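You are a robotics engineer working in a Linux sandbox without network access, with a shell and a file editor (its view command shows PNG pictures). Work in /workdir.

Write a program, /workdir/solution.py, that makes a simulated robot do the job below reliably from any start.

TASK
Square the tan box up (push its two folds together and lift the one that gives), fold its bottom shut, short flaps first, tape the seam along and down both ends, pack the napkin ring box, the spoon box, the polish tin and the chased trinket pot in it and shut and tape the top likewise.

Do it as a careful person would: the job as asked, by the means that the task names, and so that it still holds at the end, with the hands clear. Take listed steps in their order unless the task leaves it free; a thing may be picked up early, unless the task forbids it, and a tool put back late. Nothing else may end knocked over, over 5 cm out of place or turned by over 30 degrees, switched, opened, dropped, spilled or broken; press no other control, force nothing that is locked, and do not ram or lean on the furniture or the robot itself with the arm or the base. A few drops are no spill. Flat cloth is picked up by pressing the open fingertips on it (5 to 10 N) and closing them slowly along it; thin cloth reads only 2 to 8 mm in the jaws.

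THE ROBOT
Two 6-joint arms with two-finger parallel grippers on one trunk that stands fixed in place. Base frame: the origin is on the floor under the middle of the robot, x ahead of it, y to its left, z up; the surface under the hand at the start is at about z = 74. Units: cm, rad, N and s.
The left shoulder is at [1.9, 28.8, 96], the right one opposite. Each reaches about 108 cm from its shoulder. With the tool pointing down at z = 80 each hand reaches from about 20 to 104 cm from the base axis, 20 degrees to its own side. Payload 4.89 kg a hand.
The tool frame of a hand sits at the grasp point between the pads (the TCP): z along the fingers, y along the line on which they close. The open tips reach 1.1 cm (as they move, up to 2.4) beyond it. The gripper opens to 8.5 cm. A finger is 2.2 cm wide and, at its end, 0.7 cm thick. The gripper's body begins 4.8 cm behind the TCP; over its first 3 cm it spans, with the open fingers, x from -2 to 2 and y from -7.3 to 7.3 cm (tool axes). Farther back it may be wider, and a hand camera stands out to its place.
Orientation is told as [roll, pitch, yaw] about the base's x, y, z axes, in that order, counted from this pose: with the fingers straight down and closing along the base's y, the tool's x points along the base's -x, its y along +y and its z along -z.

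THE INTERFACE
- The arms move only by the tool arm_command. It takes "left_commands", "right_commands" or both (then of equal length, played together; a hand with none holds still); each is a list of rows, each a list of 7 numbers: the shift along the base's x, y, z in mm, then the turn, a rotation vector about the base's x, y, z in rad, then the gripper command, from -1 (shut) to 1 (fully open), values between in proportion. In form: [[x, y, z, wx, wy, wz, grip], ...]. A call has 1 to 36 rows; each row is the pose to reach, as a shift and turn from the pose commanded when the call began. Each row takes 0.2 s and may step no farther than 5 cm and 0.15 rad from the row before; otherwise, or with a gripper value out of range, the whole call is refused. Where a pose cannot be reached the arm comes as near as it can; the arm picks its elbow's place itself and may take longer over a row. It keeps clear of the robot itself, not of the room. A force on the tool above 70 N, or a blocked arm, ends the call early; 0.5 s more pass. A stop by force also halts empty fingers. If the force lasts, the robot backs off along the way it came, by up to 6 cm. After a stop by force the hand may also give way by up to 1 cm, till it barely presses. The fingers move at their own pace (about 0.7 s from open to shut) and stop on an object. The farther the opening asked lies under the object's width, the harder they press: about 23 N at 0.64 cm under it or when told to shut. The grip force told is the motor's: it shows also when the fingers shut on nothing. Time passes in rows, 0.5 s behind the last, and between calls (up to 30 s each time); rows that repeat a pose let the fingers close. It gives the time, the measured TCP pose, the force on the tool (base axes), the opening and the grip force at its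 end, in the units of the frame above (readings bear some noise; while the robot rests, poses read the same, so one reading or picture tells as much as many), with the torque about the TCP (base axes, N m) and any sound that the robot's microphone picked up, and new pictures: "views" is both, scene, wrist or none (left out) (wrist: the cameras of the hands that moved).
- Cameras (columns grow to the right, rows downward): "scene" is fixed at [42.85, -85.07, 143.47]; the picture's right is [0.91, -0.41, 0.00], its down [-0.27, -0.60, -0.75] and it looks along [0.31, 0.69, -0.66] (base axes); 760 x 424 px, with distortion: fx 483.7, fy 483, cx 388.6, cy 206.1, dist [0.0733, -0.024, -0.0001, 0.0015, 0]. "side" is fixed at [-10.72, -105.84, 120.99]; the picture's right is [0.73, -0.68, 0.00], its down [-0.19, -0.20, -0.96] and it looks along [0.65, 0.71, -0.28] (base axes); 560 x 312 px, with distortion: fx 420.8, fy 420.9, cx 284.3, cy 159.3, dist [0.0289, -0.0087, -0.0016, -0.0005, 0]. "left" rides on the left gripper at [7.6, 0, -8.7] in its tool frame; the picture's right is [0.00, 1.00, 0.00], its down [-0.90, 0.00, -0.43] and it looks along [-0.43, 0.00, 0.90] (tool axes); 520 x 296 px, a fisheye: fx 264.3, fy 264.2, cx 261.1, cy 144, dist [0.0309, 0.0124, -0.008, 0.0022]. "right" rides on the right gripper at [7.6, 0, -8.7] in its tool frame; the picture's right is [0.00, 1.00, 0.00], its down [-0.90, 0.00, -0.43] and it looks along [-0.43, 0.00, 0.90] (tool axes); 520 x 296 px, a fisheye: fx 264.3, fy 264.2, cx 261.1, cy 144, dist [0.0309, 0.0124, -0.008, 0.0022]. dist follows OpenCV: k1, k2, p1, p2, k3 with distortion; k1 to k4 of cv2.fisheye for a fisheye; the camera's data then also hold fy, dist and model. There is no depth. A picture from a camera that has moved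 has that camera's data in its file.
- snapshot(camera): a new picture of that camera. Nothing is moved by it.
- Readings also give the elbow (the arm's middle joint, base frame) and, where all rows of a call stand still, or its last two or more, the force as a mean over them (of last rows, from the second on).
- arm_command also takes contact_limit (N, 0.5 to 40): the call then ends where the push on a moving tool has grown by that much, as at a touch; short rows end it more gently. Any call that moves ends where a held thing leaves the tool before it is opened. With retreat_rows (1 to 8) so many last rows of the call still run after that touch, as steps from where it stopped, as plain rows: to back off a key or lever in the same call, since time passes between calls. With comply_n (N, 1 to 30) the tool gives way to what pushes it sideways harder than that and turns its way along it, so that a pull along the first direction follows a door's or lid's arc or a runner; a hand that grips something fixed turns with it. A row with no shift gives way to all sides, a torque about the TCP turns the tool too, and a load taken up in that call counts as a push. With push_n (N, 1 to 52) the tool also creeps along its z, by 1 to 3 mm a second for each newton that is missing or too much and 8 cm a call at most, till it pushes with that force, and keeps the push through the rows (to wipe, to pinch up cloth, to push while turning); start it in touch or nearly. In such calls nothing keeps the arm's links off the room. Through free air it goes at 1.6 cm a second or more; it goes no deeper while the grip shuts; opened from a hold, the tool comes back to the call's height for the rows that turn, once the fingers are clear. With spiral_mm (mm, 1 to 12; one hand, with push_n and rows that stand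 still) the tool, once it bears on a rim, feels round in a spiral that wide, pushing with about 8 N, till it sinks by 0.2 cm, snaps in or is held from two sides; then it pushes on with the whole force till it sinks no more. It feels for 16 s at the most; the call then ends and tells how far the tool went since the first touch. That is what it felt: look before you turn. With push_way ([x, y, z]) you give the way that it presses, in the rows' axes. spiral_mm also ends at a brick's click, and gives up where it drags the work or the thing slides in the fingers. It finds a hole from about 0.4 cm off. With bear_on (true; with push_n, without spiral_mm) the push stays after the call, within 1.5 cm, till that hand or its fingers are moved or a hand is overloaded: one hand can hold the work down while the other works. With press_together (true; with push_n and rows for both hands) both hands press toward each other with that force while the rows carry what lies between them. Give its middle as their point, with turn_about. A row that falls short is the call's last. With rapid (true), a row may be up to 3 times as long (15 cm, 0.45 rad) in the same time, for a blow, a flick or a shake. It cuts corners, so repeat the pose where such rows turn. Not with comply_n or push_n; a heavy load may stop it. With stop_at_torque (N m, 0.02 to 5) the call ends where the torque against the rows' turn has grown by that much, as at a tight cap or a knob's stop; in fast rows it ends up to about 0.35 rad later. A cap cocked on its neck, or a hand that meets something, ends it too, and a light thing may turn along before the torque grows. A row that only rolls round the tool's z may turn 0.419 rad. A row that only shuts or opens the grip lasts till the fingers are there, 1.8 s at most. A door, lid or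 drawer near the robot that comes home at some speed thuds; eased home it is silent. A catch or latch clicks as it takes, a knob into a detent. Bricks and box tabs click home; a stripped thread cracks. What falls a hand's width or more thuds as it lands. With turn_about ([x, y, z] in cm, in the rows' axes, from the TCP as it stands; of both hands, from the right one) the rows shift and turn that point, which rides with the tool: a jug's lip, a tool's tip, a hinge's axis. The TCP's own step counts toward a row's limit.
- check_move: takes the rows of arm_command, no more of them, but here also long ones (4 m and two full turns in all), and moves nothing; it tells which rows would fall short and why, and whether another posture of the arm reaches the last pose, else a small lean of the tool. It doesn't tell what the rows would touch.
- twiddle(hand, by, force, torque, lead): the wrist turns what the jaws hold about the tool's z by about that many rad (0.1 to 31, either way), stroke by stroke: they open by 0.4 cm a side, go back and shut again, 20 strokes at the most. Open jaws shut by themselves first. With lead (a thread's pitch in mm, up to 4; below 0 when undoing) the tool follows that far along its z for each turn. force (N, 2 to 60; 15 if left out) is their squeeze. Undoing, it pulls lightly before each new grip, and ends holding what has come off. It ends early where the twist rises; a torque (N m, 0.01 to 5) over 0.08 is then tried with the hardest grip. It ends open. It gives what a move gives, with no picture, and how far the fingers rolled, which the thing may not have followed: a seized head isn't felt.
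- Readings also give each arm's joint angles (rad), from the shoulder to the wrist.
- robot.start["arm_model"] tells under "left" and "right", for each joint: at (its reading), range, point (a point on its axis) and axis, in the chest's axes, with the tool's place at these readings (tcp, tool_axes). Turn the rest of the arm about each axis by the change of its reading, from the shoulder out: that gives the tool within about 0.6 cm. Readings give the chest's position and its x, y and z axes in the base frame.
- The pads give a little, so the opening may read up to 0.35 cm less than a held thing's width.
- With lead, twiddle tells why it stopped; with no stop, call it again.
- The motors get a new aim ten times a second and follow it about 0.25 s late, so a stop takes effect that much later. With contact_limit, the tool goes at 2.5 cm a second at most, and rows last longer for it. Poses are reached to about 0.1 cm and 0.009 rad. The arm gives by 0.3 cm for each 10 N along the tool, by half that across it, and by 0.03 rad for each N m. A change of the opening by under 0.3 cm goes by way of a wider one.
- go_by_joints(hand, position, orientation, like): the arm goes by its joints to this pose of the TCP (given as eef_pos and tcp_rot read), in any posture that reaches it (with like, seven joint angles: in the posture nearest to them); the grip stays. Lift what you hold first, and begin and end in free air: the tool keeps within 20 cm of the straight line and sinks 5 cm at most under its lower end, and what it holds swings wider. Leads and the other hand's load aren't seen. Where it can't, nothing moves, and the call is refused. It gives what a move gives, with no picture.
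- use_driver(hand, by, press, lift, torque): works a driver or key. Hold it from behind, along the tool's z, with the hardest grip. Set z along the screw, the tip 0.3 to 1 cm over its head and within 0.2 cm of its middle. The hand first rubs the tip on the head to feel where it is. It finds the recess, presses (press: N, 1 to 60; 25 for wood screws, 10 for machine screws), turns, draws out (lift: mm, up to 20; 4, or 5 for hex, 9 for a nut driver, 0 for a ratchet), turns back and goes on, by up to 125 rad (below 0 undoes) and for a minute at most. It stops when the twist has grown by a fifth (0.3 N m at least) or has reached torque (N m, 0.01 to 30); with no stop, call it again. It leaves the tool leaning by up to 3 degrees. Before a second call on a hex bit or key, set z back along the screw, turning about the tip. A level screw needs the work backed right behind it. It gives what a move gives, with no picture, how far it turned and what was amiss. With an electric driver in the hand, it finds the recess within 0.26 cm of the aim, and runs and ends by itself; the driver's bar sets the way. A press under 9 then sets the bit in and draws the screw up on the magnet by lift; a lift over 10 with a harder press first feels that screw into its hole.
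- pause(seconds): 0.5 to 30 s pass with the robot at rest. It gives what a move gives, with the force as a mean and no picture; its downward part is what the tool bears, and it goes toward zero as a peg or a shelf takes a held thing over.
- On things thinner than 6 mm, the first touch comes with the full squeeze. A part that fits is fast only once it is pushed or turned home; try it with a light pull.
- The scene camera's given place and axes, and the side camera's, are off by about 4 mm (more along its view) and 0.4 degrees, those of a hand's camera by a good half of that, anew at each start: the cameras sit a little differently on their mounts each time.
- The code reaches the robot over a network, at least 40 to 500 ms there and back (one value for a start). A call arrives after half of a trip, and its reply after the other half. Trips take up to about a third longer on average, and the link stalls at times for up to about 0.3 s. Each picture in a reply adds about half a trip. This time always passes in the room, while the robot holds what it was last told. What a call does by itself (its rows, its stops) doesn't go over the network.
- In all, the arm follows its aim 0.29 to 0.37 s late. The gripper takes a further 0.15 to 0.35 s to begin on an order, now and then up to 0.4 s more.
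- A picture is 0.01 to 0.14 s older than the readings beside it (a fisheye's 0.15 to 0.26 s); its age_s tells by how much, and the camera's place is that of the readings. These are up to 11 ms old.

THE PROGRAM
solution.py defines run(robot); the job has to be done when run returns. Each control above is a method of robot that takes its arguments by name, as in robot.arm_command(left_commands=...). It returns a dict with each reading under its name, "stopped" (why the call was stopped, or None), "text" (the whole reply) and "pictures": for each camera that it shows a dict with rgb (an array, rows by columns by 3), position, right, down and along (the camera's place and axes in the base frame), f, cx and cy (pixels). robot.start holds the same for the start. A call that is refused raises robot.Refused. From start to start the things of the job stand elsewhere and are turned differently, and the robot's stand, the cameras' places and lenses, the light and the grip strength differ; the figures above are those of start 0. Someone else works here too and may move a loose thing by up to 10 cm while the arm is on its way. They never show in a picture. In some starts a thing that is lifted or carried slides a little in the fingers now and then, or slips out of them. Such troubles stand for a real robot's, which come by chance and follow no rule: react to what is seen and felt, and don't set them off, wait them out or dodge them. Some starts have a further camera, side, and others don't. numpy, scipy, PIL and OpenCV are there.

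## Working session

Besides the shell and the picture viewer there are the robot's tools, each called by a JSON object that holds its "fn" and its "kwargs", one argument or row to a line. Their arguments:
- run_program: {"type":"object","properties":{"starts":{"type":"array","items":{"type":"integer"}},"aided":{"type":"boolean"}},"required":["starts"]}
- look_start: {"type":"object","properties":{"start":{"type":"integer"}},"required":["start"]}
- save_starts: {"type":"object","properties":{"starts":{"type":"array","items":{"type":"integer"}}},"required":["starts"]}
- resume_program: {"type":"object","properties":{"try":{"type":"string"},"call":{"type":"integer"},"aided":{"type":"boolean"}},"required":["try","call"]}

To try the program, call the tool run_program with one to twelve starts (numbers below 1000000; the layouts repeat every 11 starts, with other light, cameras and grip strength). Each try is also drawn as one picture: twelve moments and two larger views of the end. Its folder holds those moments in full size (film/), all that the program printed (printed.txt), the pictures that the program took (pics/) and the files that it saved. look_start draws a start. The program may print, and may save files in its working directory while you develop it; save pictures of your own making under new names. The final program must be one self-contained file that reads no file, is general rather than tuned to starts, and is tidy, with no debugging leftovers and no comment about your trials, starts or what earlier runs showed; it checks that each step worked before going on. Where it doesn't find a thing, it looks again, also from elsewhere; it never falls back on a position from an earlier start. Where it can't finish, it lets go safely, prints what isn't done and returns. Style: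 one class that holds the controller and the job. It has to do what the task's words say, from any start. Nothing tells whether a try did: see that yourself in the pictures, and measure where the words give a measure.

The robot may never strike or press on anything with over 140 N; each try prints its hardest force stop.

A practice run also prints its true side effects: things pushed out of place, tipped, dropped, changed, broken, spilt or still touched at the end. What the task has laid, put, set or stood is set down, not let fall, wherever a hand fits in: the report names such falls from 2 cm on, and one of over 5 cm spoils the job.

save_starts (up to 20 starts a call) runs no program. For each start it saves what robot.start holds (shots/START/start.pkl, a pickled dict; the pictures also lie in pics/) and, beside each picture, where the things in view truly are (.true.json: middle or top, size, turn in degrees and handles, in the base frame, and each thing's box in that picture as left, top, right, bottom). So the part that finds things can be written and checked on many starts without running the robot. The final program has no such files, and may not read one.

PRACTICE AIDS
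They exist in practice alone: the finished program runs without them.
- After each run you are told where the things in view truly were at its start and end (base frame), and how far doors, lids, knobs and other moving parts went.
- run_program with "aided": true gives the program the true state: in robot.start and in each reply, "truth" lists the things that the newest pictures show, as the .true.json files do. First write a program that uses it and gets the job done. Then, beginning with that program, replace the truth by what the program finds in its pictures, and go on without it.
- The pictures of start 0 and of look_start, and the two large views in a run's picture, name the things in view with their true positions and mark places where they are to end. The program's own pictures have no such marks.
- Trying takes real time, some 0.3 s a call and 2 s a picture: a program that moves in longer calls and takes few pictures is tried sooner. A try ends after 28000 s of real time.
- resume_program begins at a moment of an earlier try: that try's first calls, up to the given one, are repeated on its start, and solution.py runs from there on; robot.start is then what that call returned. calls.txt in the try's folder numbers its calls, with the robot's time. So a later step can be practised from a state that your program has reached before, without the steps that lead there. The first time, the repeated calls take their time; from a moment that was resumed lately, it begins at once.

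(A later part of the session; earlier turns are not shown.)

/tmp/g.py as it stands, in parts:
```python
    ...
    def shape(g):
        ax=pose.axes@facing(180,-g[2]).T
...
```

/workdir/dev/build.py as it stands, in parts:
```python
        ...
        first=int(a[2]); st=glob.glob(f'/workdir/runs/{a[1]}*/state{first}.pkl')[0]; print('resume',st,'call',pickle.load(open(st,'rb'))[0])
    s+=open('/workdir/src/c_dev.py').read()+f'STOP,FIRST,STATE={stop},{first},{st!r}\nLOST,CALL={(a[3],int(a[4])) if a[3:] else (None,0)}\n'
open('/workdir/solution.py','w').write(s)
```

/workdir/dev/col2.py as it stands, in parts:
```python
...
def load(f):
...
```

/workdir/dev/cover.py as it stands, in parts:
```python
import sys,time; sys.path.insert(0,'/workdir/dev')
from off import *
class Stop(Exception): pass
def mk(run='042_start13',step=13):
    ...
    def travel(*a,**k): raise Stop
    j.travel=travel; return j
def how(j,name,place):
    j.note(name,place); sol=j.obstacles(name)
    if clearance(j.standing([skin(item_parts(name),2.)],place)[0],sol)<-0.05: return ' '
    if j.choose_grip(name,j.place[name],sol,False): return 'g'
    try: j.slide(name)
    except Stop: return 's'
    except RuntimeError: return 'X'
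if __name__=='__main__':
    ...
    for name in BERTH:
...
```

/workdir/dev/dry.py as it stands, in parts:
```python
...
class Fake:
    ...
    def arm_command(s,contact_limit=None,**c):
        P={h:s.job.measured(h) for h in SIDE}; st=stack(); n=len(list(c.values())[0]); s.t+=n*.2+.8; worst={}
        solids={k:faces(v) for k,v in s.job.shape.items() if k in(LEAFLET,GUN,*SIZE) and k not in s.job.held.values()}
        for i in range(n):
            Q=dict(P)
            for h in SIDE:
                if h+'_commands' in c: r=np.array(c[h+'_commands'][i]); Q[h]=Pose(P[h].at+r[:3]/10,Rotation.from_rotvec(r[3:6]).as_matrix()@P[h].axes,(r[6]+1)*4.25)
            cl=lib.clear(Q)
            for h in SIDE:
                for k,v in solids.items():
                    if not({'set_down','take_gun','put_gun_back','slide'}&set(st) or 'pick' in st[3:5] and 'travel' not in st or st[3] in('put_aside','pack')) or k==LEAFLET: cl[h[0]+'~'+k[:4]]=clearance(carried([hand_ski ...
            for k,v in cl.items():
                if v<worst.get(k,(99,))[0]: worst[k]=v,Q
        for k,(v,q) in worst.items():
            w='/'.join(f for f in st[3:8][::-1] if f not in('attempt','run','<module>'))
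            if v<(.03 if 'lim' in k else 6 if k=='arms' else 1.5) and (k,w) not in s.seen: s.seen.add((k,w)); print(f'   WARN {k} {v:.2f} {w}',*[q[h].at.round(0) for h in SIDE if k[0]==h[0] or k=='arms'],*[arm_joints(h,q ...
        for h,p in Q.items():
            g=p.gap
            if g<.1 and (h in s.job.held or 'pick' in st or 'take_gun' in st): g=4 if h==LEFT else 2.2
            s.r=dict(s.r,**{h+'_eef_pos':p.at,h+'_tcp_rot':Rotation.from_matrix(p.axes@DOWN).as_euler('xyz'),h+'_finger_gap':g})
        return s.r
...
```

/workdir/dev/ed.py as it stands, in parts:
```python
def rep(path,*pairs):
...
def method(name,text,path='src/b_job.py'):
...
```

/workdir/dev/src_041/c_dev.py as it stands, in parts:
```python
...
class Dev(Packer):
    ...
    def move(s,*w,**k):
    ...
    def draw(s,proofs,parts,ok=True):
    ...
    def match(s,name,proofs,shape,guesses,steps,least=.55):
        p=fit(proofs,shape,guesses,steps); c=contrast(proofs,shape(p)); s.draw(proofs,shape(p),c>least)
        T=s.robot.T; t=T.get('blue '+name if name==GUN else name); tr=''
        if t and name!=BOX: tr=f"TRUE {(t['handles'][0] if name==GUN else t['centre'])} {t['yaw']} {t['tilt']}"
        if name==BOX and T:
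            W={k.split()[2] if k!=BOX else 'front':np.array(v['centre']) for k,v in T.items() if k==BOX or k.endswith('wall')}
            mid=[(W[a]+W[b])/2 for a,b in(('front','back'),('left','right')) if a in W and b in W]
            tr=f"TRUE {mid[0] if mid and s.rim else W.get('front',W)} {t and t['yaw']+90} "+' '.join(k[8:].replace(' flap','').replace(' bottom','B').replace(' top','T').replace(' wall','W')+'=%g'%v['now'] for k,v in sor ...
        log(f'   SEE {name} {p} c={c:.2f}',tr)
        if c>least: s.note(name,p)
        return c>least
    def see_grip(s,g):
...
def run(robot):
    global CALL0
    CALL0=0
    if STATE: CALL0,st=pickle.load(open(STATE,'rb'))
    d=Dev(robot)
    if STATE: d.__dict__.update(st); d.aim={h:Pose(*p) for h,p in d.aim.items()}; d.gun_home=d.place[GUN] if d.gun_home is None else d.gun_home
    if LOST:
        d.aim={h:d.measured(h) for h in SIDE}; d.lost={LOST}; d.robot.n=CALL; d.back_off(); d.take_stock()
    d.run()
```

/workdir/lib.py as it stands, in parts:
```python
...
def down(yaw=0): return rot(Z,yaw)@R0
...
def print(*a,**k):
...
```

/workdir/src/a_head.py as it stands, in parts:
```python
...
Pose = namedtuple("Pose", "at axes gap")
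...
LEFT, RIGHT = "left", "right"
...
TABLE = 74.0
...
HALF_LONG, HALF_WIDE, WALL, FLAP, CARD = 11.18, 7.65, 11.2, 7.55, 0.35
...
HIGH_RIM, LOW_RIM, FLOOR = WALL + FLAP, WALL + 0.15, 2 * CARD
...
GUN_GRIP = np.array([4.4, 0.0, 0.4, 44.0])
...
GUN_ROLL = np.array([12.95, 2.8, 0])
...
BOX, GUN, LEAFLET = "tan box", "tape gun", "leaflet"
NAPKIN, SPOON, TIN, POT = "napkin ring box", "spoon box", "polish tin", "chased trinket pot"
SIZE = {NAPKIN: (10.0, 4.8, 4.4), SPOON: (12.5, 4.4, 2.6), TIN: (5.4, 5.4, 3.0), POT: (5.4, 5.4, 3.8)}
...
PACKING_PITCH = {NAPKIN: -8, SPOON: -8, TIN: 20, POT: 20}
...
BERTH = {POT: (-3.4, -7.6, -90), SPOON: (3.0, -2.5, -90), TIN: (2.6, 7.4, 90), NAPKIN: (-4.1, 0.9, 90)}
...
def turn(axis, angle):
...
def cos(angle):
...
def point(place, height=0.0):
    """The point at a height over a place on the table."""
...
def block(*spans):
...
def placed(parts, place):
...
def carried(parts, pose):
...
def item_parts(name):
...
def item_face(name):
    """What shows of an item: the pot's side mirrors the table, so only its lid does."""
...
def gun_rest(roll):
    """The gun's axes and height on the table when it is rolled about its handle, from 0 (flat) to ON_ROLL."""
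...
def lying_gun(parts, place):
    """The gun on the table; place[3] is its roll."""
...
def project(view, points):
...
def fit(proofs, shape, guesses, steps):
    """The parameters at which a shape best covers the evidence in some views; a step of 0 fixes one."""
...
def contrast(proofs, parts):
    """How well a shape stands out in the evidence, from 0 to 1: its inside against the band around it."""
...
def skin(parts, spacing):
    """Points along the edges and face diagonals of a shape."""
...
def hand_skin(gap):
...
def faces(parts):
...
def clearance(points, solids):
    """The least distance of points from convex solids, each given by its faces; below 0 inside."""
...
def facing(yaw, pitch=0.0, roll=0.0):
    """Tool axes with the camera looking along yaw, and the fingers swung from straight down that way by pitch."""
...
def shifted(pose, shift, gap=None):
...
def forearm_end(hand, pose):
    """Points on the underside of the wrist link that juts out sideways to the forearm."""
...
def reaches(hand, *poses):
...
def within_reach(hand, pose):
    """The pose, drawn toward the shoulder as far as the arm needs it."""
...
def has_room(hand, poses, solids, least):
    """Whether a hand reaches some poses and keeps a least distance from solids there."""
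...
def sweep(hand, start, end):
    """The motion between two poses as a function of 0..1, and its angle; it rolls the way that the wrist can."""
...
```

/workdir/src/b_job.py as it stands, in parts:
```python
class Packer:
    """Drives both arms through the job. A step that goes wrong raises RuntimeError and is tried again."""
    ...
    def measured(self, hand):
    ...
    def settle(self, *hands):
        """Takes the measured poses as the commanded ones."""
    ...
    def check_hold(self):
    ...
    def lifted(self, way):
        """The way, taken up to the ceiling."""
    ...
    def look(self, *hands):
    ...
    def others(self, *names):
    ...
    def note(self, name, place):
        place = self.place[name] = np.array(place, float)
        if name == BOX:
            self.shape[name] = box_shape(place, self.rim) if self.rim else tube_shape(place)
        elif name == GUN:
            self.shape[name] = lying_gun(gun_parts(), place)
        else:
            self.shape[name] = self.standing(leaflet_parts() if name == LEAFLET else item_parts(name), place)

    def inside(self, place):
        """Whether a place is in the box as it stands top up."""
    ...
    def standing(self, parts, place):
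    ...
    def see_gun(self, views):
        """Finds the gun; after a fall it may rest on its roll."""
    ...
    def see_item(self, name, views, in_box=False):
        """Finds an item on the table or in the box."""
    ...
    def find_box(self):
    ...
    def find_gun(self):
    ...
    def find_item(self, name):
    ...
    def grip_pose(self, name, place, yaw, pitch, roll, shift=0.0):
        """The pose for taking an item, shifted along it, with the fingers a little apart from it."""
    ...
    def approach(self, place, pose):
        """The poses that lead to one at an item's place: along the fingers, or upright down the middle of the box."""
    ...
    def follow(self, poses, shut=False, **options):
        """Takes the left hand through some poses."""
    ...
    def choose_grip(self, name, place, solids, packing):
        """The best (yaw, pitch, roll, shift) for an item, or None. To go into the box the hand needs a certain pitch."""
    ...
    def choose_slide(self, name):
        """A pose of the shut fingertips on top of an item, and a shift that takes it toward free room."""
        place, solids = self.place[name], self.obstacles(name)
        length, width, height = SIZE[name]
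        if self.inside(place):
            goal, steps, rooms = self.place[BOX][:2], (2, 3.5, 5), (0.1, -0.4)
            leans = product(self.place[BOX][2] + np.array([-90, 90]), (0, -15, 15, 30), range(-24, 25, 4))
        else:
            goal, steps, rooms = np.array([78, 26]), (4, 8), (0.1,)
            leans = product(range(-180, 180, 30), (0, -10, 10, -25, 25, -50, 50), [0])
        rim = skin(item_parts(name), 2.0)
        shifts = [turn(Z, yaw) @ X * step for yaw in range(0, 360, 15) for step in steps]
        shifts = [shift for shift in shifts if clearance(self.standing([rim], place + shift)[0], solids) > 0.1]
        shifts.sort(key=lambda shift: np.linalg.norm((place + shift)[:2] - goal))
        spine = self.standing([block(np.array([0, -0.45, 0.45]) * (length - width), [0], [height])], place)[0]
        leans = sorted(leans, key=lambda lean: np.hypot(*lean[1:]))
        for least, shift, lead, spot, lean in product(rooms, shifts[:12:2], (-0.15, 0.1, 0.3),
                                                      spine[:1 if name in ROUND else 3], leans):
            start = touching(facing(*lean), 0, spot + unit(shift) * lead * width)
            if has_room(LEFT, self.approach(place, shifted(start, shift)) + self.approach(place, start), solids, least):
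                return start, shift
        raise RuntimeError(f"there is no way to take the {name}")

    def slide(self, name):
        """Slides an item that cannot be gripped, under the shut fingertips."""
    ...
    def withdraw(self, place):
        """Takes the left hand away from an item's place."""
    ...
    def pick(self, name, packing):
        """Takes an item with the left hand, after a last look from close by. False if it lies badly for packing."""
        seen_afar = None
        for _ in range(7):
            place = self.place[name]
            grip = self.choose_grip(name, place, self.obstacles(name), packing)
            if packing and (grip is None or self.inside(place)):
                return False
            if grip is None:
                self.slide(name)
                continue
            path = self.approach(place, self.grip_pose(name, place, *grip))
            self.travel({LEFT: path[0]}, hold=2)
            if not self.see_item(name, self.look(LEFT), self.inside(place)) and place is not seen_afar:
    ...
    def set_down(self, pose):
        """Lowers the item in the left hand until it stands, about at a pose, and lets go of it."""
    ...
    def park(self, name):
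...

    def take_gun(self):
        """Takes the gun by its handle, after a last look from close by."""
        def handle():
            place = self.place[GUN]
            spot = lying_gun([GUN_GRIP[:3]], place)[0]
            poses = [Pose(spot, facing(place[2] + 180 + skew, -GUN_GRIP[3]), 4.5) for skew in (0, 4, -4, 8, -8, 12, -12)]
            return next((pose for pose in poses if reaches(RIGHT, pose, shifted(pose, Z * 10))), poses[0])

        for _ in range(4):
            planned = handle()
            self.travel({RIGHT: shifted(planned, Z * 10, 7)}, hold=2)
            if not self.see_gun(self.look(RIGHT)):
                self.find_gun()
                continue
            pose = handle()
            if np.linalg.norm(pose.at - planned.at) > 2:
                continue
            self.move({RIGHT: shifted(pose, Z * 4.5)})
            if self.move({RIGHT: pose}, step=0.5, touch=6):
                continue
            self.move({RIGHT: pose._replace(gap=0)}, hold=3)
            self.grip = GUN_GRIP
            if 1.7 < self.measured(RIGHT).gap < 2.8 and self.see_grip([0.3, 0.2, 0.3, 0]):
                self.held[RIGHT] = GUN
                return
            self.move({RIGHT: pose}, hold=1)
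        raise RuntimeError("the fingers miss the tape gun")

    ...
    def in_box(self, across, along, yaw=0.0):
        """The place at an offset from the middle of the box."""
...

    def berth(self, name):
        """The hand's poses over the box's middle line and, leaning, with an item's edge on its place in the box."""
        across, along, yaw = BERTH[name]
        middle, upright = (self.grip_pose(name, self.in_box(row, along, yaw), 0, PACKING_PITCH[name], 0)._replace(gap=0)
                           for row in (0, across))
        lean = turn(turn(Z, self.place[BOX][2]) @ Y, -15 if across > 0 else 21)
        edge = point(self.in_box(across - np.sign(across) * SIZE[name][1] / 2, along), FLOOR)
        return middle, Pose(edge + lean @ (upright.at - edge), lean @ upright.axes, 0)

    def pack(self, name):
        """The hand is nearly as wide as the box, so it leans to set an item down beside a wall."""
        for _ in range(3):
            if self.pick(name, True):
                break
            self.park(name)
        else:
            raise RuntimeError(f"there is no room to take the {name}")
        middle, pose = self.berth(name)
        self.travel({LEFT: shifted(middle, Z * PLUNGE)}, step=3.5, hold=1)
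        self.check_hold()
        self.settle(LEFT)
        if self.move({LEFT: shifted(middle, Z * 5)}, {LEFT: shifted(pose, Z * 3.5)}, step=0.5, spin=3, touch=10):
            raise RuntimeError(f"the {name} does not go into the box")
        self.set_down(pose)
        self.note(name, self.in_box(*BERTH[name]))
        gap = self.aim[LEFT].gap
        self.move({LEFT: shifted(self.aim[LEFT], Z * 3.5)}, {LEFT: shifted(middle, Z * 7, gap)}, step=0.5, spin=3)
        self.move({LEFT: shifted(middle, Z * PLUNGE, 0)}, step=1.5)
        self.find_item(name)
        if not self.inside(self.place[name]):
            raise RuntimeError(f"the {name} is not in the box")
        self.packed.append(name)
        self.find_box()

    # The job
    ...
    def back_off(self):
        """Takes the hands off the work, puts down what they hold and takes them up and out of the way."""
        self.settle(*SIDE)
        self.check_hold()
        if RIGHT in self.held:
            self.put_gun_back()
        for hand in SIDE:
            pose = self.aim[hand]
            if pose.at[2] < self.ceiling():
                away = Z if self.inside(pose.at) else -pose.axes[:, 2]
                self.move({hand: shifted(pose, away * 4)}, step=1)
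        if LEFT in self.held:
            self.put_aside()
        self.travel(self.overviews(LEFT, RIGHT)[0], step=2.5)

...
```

```bash
cd /workdir && cat > /tmp/e.py <<'EOF'
import sys; sys.path.insert(0,'/workdir/dev')
from ed import *
method('berth','''
    def berth(self, name):
        """An item's place in the box, moved along if another lies in its way, and the hand's poses that lead there.

        The hand is nearly as wide as the box, so it leans to set an item down beside a wall.
        """
        across, own, yaw = BERTH[name]
        rim, solids = skin(item_parts(name), 2.0), self.obstacles(name, self.place[BOX])
        lean = turn(turn(Z, self.place[BOX][2]) @ Y, -15 if across > 0 else 21)
        choices = []
        for along in own + np.array([0, 0.7, -0.7, 1.4, -1.4, 2.1, -2.1, 3, -3]):
            place = self.in_box(across, along, yaw)
            upright = self.grip_pose(name, place, 0, PACKING_PITCH[name], 0)
            edge = point(self.in_box(across - np.sign(across) * SIZE[name][1] / 2, along), FLOOR)
            choices.append((place, self.approach(place, Pose(edge + lean @ (upright.at - edge), lean @ upright.axes, 0))))
        return next(((place, path) for place, path in choices if clearance(self.standing([rim], place)[0], solids) > -0.2
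                     and has_room(LEFT, path, solids, -0.2)), choices[0])
''')
method('pack','''
    def pack(self, name):
        """Carries an item in over the box's end and sets it down. One that fell in is taken out and packed anew."""
        for _ in range(3):
            if self.pick(name, True):
                break
            self.park(name)
        else:
            raise RuntimeError(f"there is no room to take the {name}")
        place, (entry, *path, pose) = self.berth(name)
        gate = shifted(entry, point(self.in_box(0, HALF_LONG + 9)) - point(entry.at))
        self.move(self.lifted({LEFT: self.aim[LEFT]}), {LEFT: gate}, {LEFT: entry}, step=3.5, hold=1)
        self.check_hold()
        self.settle(LEFT)
        if self.follow(path, step=0.5, spin=3, touch=10) and self.aim[LEFT].at[2] > pose.at[2] + 4.5:
            raise RuntimeError(f"the {name} does not go into the box")
        self.set_down(pose)
        self.note(name, place)
        self.withdraw(place)
        self.find_item(name)
        if not self.inside(self.place[name]):
            raise RuntimeError(f"the {name} is not in the box")
        self.packed.append(name)
        self.find_box()
''')
method('obstacles','''
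    def obstacles(self, name, place):
        """The solids around an item at a place; in the box, its walls and open flaps are taken as thick."""
        if not self.inside(place):
            return faces(self.others(name))
        walls = [block((HALF_WIDE, 30), (-30, 30), (0, LOW_RIM + FLAP)), block((-30, 30), (HALF_LONG, 30), (0, LOW_RIM + FLAP))]
        return faces(self.others(name, BOX) + placed(walls + [wall * (-1, -1, 1) for wall in walls], self.place[BOX]))
''')
rep(B,'''        place, solids = self.place[name], self.obstacles(name)
''','''        place = self.place[name]
        solids = self.obstacles(name, place)
''','self.obstacles(name), packing','self.obstacles(name, place), packing',
'self.move({hand: shifted(pose, away * 4)}, step=1)','self.move({hand: within_reach(hand, shifted(pose, away * 4))}, step=1)')
method('take_gun','''
    def handle_pose(self):
        """The pose for taking the gun by its handle; None if it does not lie well for that."""
        place, solids = self.place[GUN], faces(self.others(GUN))
        if place[3] or cos(place[2]) < 0.5:
            return None
        spot = lying_gun([GUN_GRIP[:3]], place)[0]
        poses = (Pose(spot, facing(place[2] + 180 + skew, -GUN_GRIP[3]), 4.5) for skew in (0, 4, -4, 8, -8, 12, -12))
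        return next((pose for pose in poses if has_room(RIGHT, [pose, shifted(pose, Z * 10)], solids, 0.5)), None)

    def righting_path(self):
        """The right hand's poses in which it takes the gun from above, to free room, round and toward lying flat."""
        def frame(hub, yaw, roll):
            spot, middle = lying_gun([GUN_GRIP[:3], GUN_ROLL], [0, 0, yaw, roll])
            return spot + point(hub) - point(middle), turn(Z, yaw) @ gun_rest(roll)[0]

        place, free, solids = self.place[GUN], self.bench + (2, -42, 0), faces(self.others(GUN) + self.shape[GUN][1:])
        first = frame(lying_gun([GUN_ROLL], place)[0], *place[2:])
        for pitch, side, last in product(sorted(range(-50, 51, 10), key=abs), (180, 0), (10, -10, 30, -30)):
            frames = [first, *(frame(free, yaw, place[3]) for yaw in np.linspace(place[2], last, 16)),
                      frame(free, last, 0.58 * place[3])]
            path = [Pose(spot, axes @ first[1].T @ facing(place[2] + side, pitch), 5.5) for spot, axes in frames]
            if has_room(RIGHT, [path[0], shifted(path[0], Z * 10)], solids, 0) and reaches(RIGHT, *path):
                return path
        raise RuntimeError("there is no way to take the tape gun")

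    def right_gun(self, path):
        """Takes a fallen gun along a righting path, and lets it settle flat."""
        self.move(*({RIGHT: shifted(pose, Z * 3.5, 0)} for pose in path), step=2)
        self.move({RIGHT: path[-1]._replace(gap=0)}, step=0.4, touch=8)
        self.let_go_of_gun(-path[-1].axes[:, 2])
        self.lost.add(GUN)
        self.find_gun()

    def let_go_of_gun(self, away):
        self.move({RIGHT: self.aim[RIGHT]._replace(gap=5)}, hold=2)
        self.move({RIGHT: within_reach(RIGHT, shifted(self.aim[RIGHT], away * 10))}, step=2.5, hold=2)

    def take_gun(self):
        """Takes the gun by its handle, after a last look from close by. One that lies badly is righted first."""
        def plan():
            pose = self.handle_pose()
            return [pose] if pose else self.righting_path()

        for _ in range(6):
            planned = plan()[0]
            self.travel({RIGHT: shifted(planned, Z * 10, 7)}, hold=2)
            if not self.see_gun(self.look(RIGHT)):
                self.find_gun()
                continue
            pose, *onward = plan()
            if np.linalg.norm(pose.at - planned.at) > 2 or sweep(RIGHT, planned, pose)[1] > 20:
                continue
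            self.move({RIGHT: shifted(pose, Z * 4.5)})
            if self.move({RIGHT: pose}, step=0.5, touch=6):
                continue
            self.move({RIGHT: pose._replace(gap=0)}, hold=3)
            self.grip, gap = GUN_GRIP, self.measured(RIGHT).gap
            if onward and gap > 1.7:
                self.right_gun([pose, *onward])
            elif 1.7 < gap < 2.8 and self.see_grip([0.3, 0.2, 0.3, 0]):
                self.held[RIGHT] = GUN
                return
            else:
                self.move({RIGHT: pose}, hold=1)
        raise RuntimeError("the fingers miss the tape gun")
''')
rep('src/c_dev.py','''        if c>least: s.note(name,p)
''','''        if c>least: s.note(name,p); s.lost.discard(name)
''','''d.gun_home=d.place[GUN] if d.gun_home is None else d.gun_home''','''d.gun_home=np.r_[d.gun_home,0][:4]; d.note(GUN,np.r_[d.place[GUN],0][:4])''')
rep('dev/off.py','''j.note(n,p)
''','''j.note(n,np.r_[p,0][:4] if n==GUN else p)
    j.lost=set(); st=pickle.load(open(sorted(glob.glob(f[:f.rindex('/')]+'/state*.pkl'))[-1],'rb'))[1]; j.table,j.bench=st['table'],st['bench']
''')
rep('dev/cover.py','''j.obstacles(name)''','''j.obstacles(name,j.place[name])''','''    try: j.slide(name)
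    except Stop: return 's'
''','''    try: j.choose_slide(name); return 's'
''')
EOF
python3 /tmp/e.py && time python3 dev/cover.py
```

```text
chased trinket pot
ssssss
gggggs
gggggg
gggggg
ssssss
41.02266001701355
spoon box
sss  |       |     
ggg  |  gg   |  ggg
g    |  g    |  gg 
g    |  g    |  g  
s    |       |     
59.55361008644104
polish tin
s     
g     
g     
ggss  
ssss  
77.7541332244873
napkin ring box
     |       |     
     |       |     
     |       |     
g    |       |     
s    |       |     
82.5101478099823
real	1m23.278s
user	1m23.099s
sys	0m0.097s
```

```bash
cd /workdir && cat > /tmp/e.py <<'EOF'
import sys; sys.path.insert(0,'/workdir/dev')
from ed import *
method('right_gun','''
    def right_gun(self, path):
        """Takes a fallen gun along a righting path, and lets it settle flat."""
        self.lost.add(GUN)
        try:
            self.move(*({RIGHT: shifted(pose, Z * 3.5, 0)} for pose in path), step=2)
            self.move({RIGHT: path[-1]._replace(gap=0)}, step=0.4, touch=8)
        finally:
            self.let_go_of_gun(-self.aim[RIGHT].axes[:, 2])
        self.find_gun()
''')
rep(B,'''        self.move({RIGHT: self.aim[RIGHT]._replace(gap=5)}, hold=2)
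        self.move({RIGHT: shifted(self.aim[RIGHT], Z * 10)}, step=2.5, hold=2)
''','''        self.let_go_of_gun(Z)
''')
EOF
python3 /tmp/e.py && cat > /tmp/t.py <<'EOF'
import sys; sys.path.insert(0,'/workdir/dev')
from cover import *
j=mk()
for name in BERTH:
    place,path=j.berth(name); sol=j.obstacles(name,place)
    print(name,place-j.in_box(*BERTH[name]))
    for gap in (0,SIZE[name][1],SIZE[name][1]+1):
      print('  gap',gap,[(round(clearance(carried([hand_skin(gap)],p)[0],sol[-4:]),2),round(clearance(carried([hand_skin(gap)],p)[0],sol[:-4]),2),round(clearance(forearm_end(LEFT,p),sol),2)) for p in path])
    j.note(name,place); j.packed.append(name)
j=mk('042_start18')
t=time.time()
for name in BERTH:
  print(name)
  keep=j.place[name]
  for ac in (12.5,11.5,10.7,-10.7,-11.5):
    print(''.join(how(j,name,j.in_box(ac,al,90)) for al in (14,10,5,0,-5,-10)),round(time.time()-t),flush=True)
  print(' | '.join(''.join(how(j,name,j.in_box(ac,al,0)) for ac in (6,0,-6)) for al in (14.2,15.5,17,-14.2,-17)),round(time.time()-t),flush=True)
  j.note(name,keep)
EOF
python3 /tmp/t.py 2>&1 | sed 's/np.float64//g'
```

```text
chased trinket pot [0. 0. 0.]
  gap 0 [((4.16), (25.07), (21.24)), ((1.39), (21.25), (6.24)), ((1.31), (21.18), (6.17)), ((0.51), (20.14), (2.67))]
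  gap 5.4 [((4.2), (25.07), (21.24)), ((0.74), (21.25), (6.24)), ((0.26), (20.63), (6.17)), ((0.26), (19.42), (2.67))]
  gap 6.4 [((4.06), (25.07), (21.24)), ((0.7), (21.04), (6.24)), ((0.02), (20.57), (6.17)), ((0.02), (19.37), (2.67))]
spoon box [0. 0. 0.]
  gap 0 [((6.3), (17.59), (24.41)), ((1.39), (2.59), (9.41)), ((0.81), (3.14), (4.4)), ((0.81), (0.84), (0.9))]
  gap 4.4 [((4.1), (17.87), (24.41)), ((0.8), (2.87), (9.41)), ((0.53), (1.93), (4.4)), ((0.53), (0.14), (0.9))]
  gap 5.4 [((4.13), (18.03), (24.41)), ((0.74), (3.03), (9.41)), ((0.24), (1.84), (4.4)), ((0.24), (0.16), (0.9))]
polish tin [0. 0. 0.]
  gap 0 [((3.93), (17.58), (24.23)), ((1.39), (3.78), (9.23)), ((1.04), (2.88), (4.28)), ((1.04), (1.07), (0.78))]
  gap 5.4 [((4.07), (18.0), (24.23)), ((0.74), (4.2), (9.23)), ((0.51), (2.73), (4.28)), ((0.51), (1.89), (0.78))]
  gap 6.4 [((3.8), (18.2), (24.23)), ((0.7), (4.4), (9.23)), ((0.09), (2.83), (4.28)), ((0.09), (2.09), (0.78))]
napkin ring box [0. 0. 0.]
  gap 0 [((6.3), (19.03), (24.57)), ((1.39), (4.83), (9.57)), ((1.3), (3.37), (9.4)), ((0.95), (1.98), (5.9))]
  gap 4.8 [((4.97), (19.37), (24.57)), ((0.77), (4.68), (9.57)), ((0.56), (2.59), (9.4)), ((0.56), (0.2), (5.9))]
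  gap 5.8 [((5.14), (19.54), (24.57)), ((0.72), (4.85), (9.57)), ((0.16), (2.57), (9.4)), ((0.16), (-0.33), (5.9))]
chased trinket pot
ggsXXX 4
ggsXXX 9
ggXXXX 14
gggggg 15
gggggg 16
ggg | ggg | ggg | ssg | Xgg 21
spoon box
ggsXXX 26
gssXXX 31
gssXXX 36
gsssss 37
gsssss 39
sss | ssg | gsg | sss | ssg 43
polish tin
ggsXXX 46
ggsXXX 51
ggXXXX 55
gggggg 56
gggggg 57
ggg | ggg | ggg | ssg | Xgg 61
napkin ring box
ggsXXX 65
gssXXX 70
gssXXX 75
gsssss 77
gsssss 78
sss | sss | gsg | Xss | Xsg 84
```

```bash
cd /workdir && python3 - <<'EOF'
import sys; sys.path.insert(0,'/workdir/dev')
from ed import *
rep('dev/dry.py',"""{'set_down','take_gun','put_gun_back','slide'}&set(st) or 'pick' in st[3:5] and 'travel' not in st or st[3] in('put_aside','pack')""","""{'set_down','take_gun','put_gun_back','slide','follow'}&set(st)""")
EOF
nproc; (for k in 0 1 2 3; do python3 dev/dry.py $k > /tmp/dry$k.txt 2>&1 & done; wait; cat /tmp/dry[0-3].txt)
```

```text
2
start 0
  park chased trinket pot [86. 14.  0.] -> [86. 18.  0.] (345, 0, 0, 0) 0.8s
  park spoon box [86. -4. 63.] -> [82. 28. 33.] (0, 0, -8, 0) 0.7s
  park napkin ring box [66. -5. 69.] -> [64. 20. 69.] (180, 0, 0, 0) 0.6s
The box is packed, and taped at the bottom and the top.
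  bench [73. -7.  0.] leaflet [115.81 -19.95  -0.63] [68.9 -6.1 90. ] time 840
start 1
  park napkin ring box [100.  14.  73.] -> [92. 26. 73.] (0, 0, -15, 0) 0.6s
  park spoon box [88. 10. 90.] -> [80. 22. 90.] (180, 0, 0, 0) 0.7s
  park polish tin [73. 10.  0.] -> [70. 32.  0.] (345, 0, 0, 0) 0.7s
The box is packed, and taped at the bottom and the top.
  bench [74. -7.  0.] leaflet [111.82 -16.31 -12.27] [69.9 -6.1 90. ] time 837
start 2
  park napkin ring box [ 97.  17. 166.] -> [ 92.  18. 136.] (180, 10, 0, 0) 0.7s
  park chased trinket pot [65. 13.  0.] -> [64. 18.  0.] (345, 0, 0, 0) 0.6s
  park spoon box [78. 10. 75.] -> [72. 30. 75.] (0, 0, 0, 0) 0.5s
The box is packed, and taped at the bottom and the top.
  bench [73. -7.  0.] leaflet [107.93 -14.19   7.04] [68.9 -6.1 90. ] time 840
start 3
  park spoon box [ 92.  17. -82.] -> [ 92.  28. -82.] (0, 0, 0, 0) 0.6s
  park polish tin [69. 10.  0.] -> [70. 30.  0.] (345, 0, 0, 0) 0.7s
The box is packed, and taped at the bottom and the top.
  bench [74. -7.  0.] leaflet [118.85 -15.83   4.3 ] [69.9 -6.1 90. ] time 807
```

```bash
cd /workdir && cat > /tmp/t.py <<'EOF'
import sys; sys.path.insert(0,'/workdir/dev')
from off import *
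out=[]
for f,name,inb in (('042_start17/v240',POT,None),('042_start14/v248',POT,None),('042_start14/v254',POT,None),('042_start20/v287',None,True),('042_start15/v119',GUN,0),('042_start15/v121',GUN,0),('042_start12/v177',GUN,0)):
    j,V,I,T=load(f); d=pickle.load(open(glob.glob('/workdir/runs/'+f+'*.pkl')[0],'rb'))
    inb='look_into_box' in d['where']
    names=[name] if name else [n for n in SIZE if n not in j.packed][:1]+j.packed
    j.lost={names[0]}
    for n in sorted(names,key=POT.__eq__):
        ok=j.see_gun(V) if n==GUN else j.see_item(n,V,inb)
        t=T.get(n) or T.get('blue '+n)
        print(f,d['where'],n,ok,j.place[n],t and (t['centre'],t['yaw'],t['tilt']))
        draw(I[0],V[0],j.shape[n],(0,255,255) if ok else (0,0,255))
    if name==GUN:
        import time; t=time.time(); p=j.righting_path(); print(p[0].at,p[0].axes[:,2],p[-1].at,p[-1].axes[:,2],time.time()-t, [round(carried([hand_skin(5.)],q)[0][:,2].min()-TABLE,1) for q in (p[0],p[-1])])
    out.append(I[0][40:360,140:660])
out.append(out[0]*0); out.append(out[0]*0)
cv2.imwrite('/tmp/t.png',np.vstack([np.hstack(out[i:i+3]) for i in (0,3,6)]))
EOF
python3 /tmp/t.py
```

```text
042_start17/v240 pack/pick chased trinket pot False [67.3 13.   0. ] ([68.0, 13.3, 75.9], -47.0, 180)
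042_start14/v248 take_stock/find_item chased trinket pot False [68.35 20.74  0.  ] ([77.8, 22.7, 75.9], -57.0, 180)
042_start14/v254 pack/park/pick chased trinket pot False [77.85 22.45  0.  ] ([77.8, 22.7, 75.9], -57.0, 180)
042_start20/v287 pack/park/pick/find_item/look_into_box napkin ring box False [ 92.    14.   130.98] ([91.9, 14.0, 76.2], -49.0, 0)
042_start20/v287 pack/park/pick/find_item/look_into_box polish tin True [75.13  1.08  0.  ] ([75.6, 1.0, 76.2], 176.0, 0)
042_start20/v287 pack/park/pick/find_item/look_into_box chased trinket pot True [68.66 -2.65  0.  ] ([70.4, -14.9, 76.6], 102.0, 0)
042_start15/v119 take_stock/find_gun tape gun True [  85.69  -32.26 -170.22  -90.  ] None
[ 81.74 -33.35  78.92] [-0.34 -0.06 -0.94] [ 66.5  -51.92  80.35] [ 0.03  0.63 -0.78] 0.08800363540649414 [np.float64(2.6), np.float64(2.6)]
042_start15/v121 take_stock/find_gun tape gun True [ 84.25 -32.59 183.02 -90.  ] ([74.8, -32.9, 78.9], -178.0, 90)
[ 80.2  -33.2   78.92] [-0.34 -0.02 -0.94] [ 66.5  -51.92  80.35] [ 0.03  0.63 -0.78] 0.03806948661804199 [np.float64(2.6), np.float64(2.6)]
042_start12/v177 tape/take_stock/find_gun tape gun True [ 85.9  -32.79 160.93   0.  ] None
[ 81.74 -31.35  77.3 ] [ 0.  0. -1.] [ 68.07 -53.24  77.3 ] [ 0.  0. -1.] 0.003960132598876953 [np.float64(1.3), np.float64(1.3)]
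```

View /tmp/t.png

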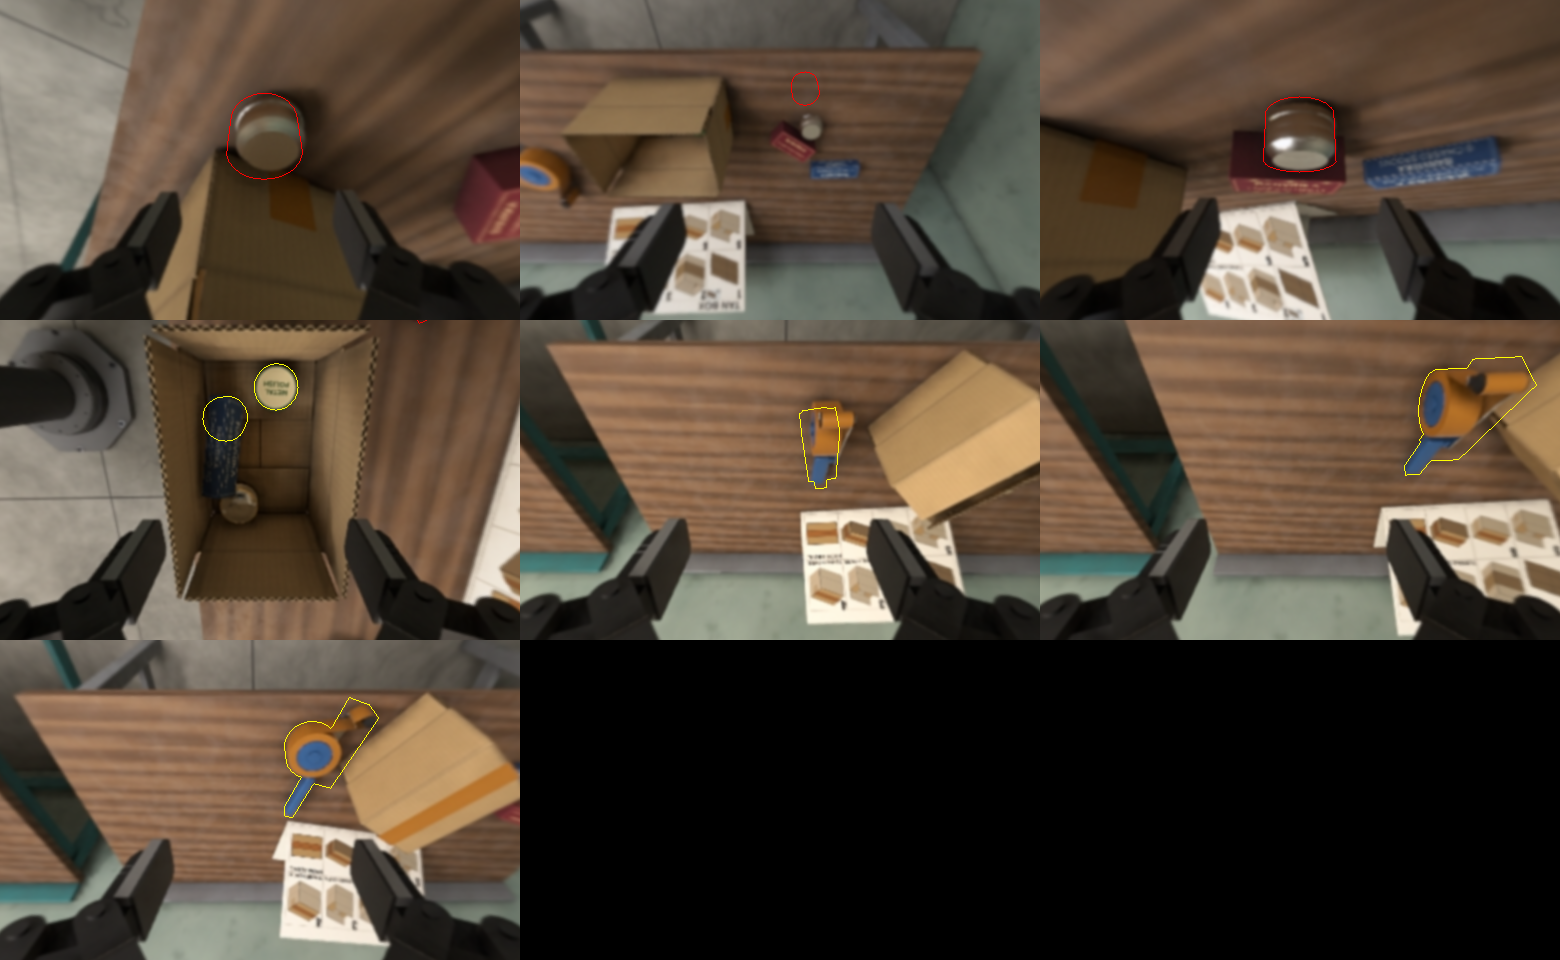

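```bash
cd /workdir && cat > /tmp/t.py <<'EOF'
import sys; sys.path.insert(0,'/workdir/dev')
from off import *
def match(s,name,proofs,shape,guesses,steps,least=.55):
    p=fit(proofs,shape,guesses,steps); c=contrast(proofs,shape(p)); s.c=c; s.p=p; s.pr=proofs
    if c>least: s.note(name,p); s.lost.discard(name)
    return c>least
Packer.match=match
out=[]
fs=[f[14:-4] for r,a,b in (('042_start17',236,250),('042_start14',246,262)) for f in sorted(glob.glob(f'/workdir/runs/{r}/v*_left.pkl')) if a<=int(f.split('/v')[1][:3])<=b]
for f in fs:
    d=pickle.load(open('/workdir/runs/'+f+'.pkl','rb'))
    if 'box' in d['where']: continue
    j,V,I,T=load(f); j.lost={POT}
    ok=j.see_item(POT,V); t=T.get(POT); print(f,d['where'],ok,round(j.c,2),j.p,t and t['centre'])
    draw(I[0],V[0],j.standing(item_face(POT),j.p),(0,255,255) if ok else (0,0,255))
    c=project(V[0],np.array(t['centre'])).astype(int) if t else (400,200); c=np.clip(c,80,(720,320))
    sl=np.s_[c[1]-80:c[1]+80,c[0]-80:c[0]+80]
    g=lambda m:np.dstack([np.uint8(np.clip(m,0,1)*255)]*3)[sl]
    out.append(np.vstack([I[0][sl],g((j.pr[0][1]+1)/2),g(V[0].colours['gleam'])]))
cv2.imwrite('/tmp/t.png',cv2.resize(np.hstack(out),None,fx=1.2,fy=1.2))
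j,V,I,T=load('042_start20/v287')
for n in (SPOON,TIN,POT): print(n,j.see_item(n,V,True),round(j.c,2),j.p,T[n]['centre'],T[n]['yaw'],T[n]['tilt'])
print(j.choose_grip(SPOON,j.place[SPOON],j.obstacles(SPOON,j.place[SPOON]),False)); print(j.choose_slide(SPOON))
EOF
python3 /tmp/t.py
```

```text
042_start17/v238_left take_stock/find_item True 0.86 [67.3 13.   0. ] [68.0, 13.3, 75.9]
042_start17/v240_left pack/pick False 0.41 [115.85  17.51   0.  ] [68.0, 13.3, 75.9]
042_start17/v244_left pack/pick/find_item True 0.84 [67.31 12.95  0.  ] [68.0, 13.3, 75.9]
042_start17/v246_left pack/pick False 0.42 [115.58  17.98   0.  ] [68.0, 13.3, 75.9]
042_start17/v250_left pack/pick/find_item True 0.86 [67.13 12.74  0.  ] [68.0, 13.3, 75.9]
042_start14/v248_left take_stock/find_item False 0.4 [ 94.5 -82.5   0. ] [77.8, 22.7, 75.9]
042_start14/v250_left take_stock/find_item False 0.29 [124.29 -80.47   0.  ] [77.8, 22.7, 75.9]
042_start14/v252_left take_stock/find_item True 0.95 [77.85 22.45  0.  ] [77.8, 22.7, 75.9]
042_start14/v254_left pack/park/pick False 0.26 [104.95  49.65   0.  ] [77.8, 22.7, 75.9]
042_start14/v258_left pack/park/pick/find_item False 0.39 [ 96.01 -82.35   0.  ] [77.8, 22.7, 75.9]
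042_start14/v260_left pack/park/pick/find_item False 0.43 [123.49 -79.26   0.  ] [77.8, 22.7, 75.9]
042_start14/v262_left pack/park/pick/find_item False 0.34 [ 69.56 -85.17   0.  ] [77.8, 22.7, 75.9]
spoon box True 0.52 [67.99 -6.98 83.02] [68.8, -6.3, 78.6] -97.0 67
polish tin True 0.84 [75.13  1.08  0.  ] [75.6, 1.0, 76.2] 176.0 0
chased trinket pot True 0.74 [ 69.87 -14.05   0.  ] [70.4, -14.9, 76.6] 102.0 0
None
(Pose(at=array([69.31, -5.71, 79.8 ]), axes=array([[-0.01, -0.91, -0.41],
       [-1.  ,  0.01,  0.  ],
       [ 0.  ,  0.41, -0.91]]), gap=0), array([0.91, 3.38, 0.  ]))
```

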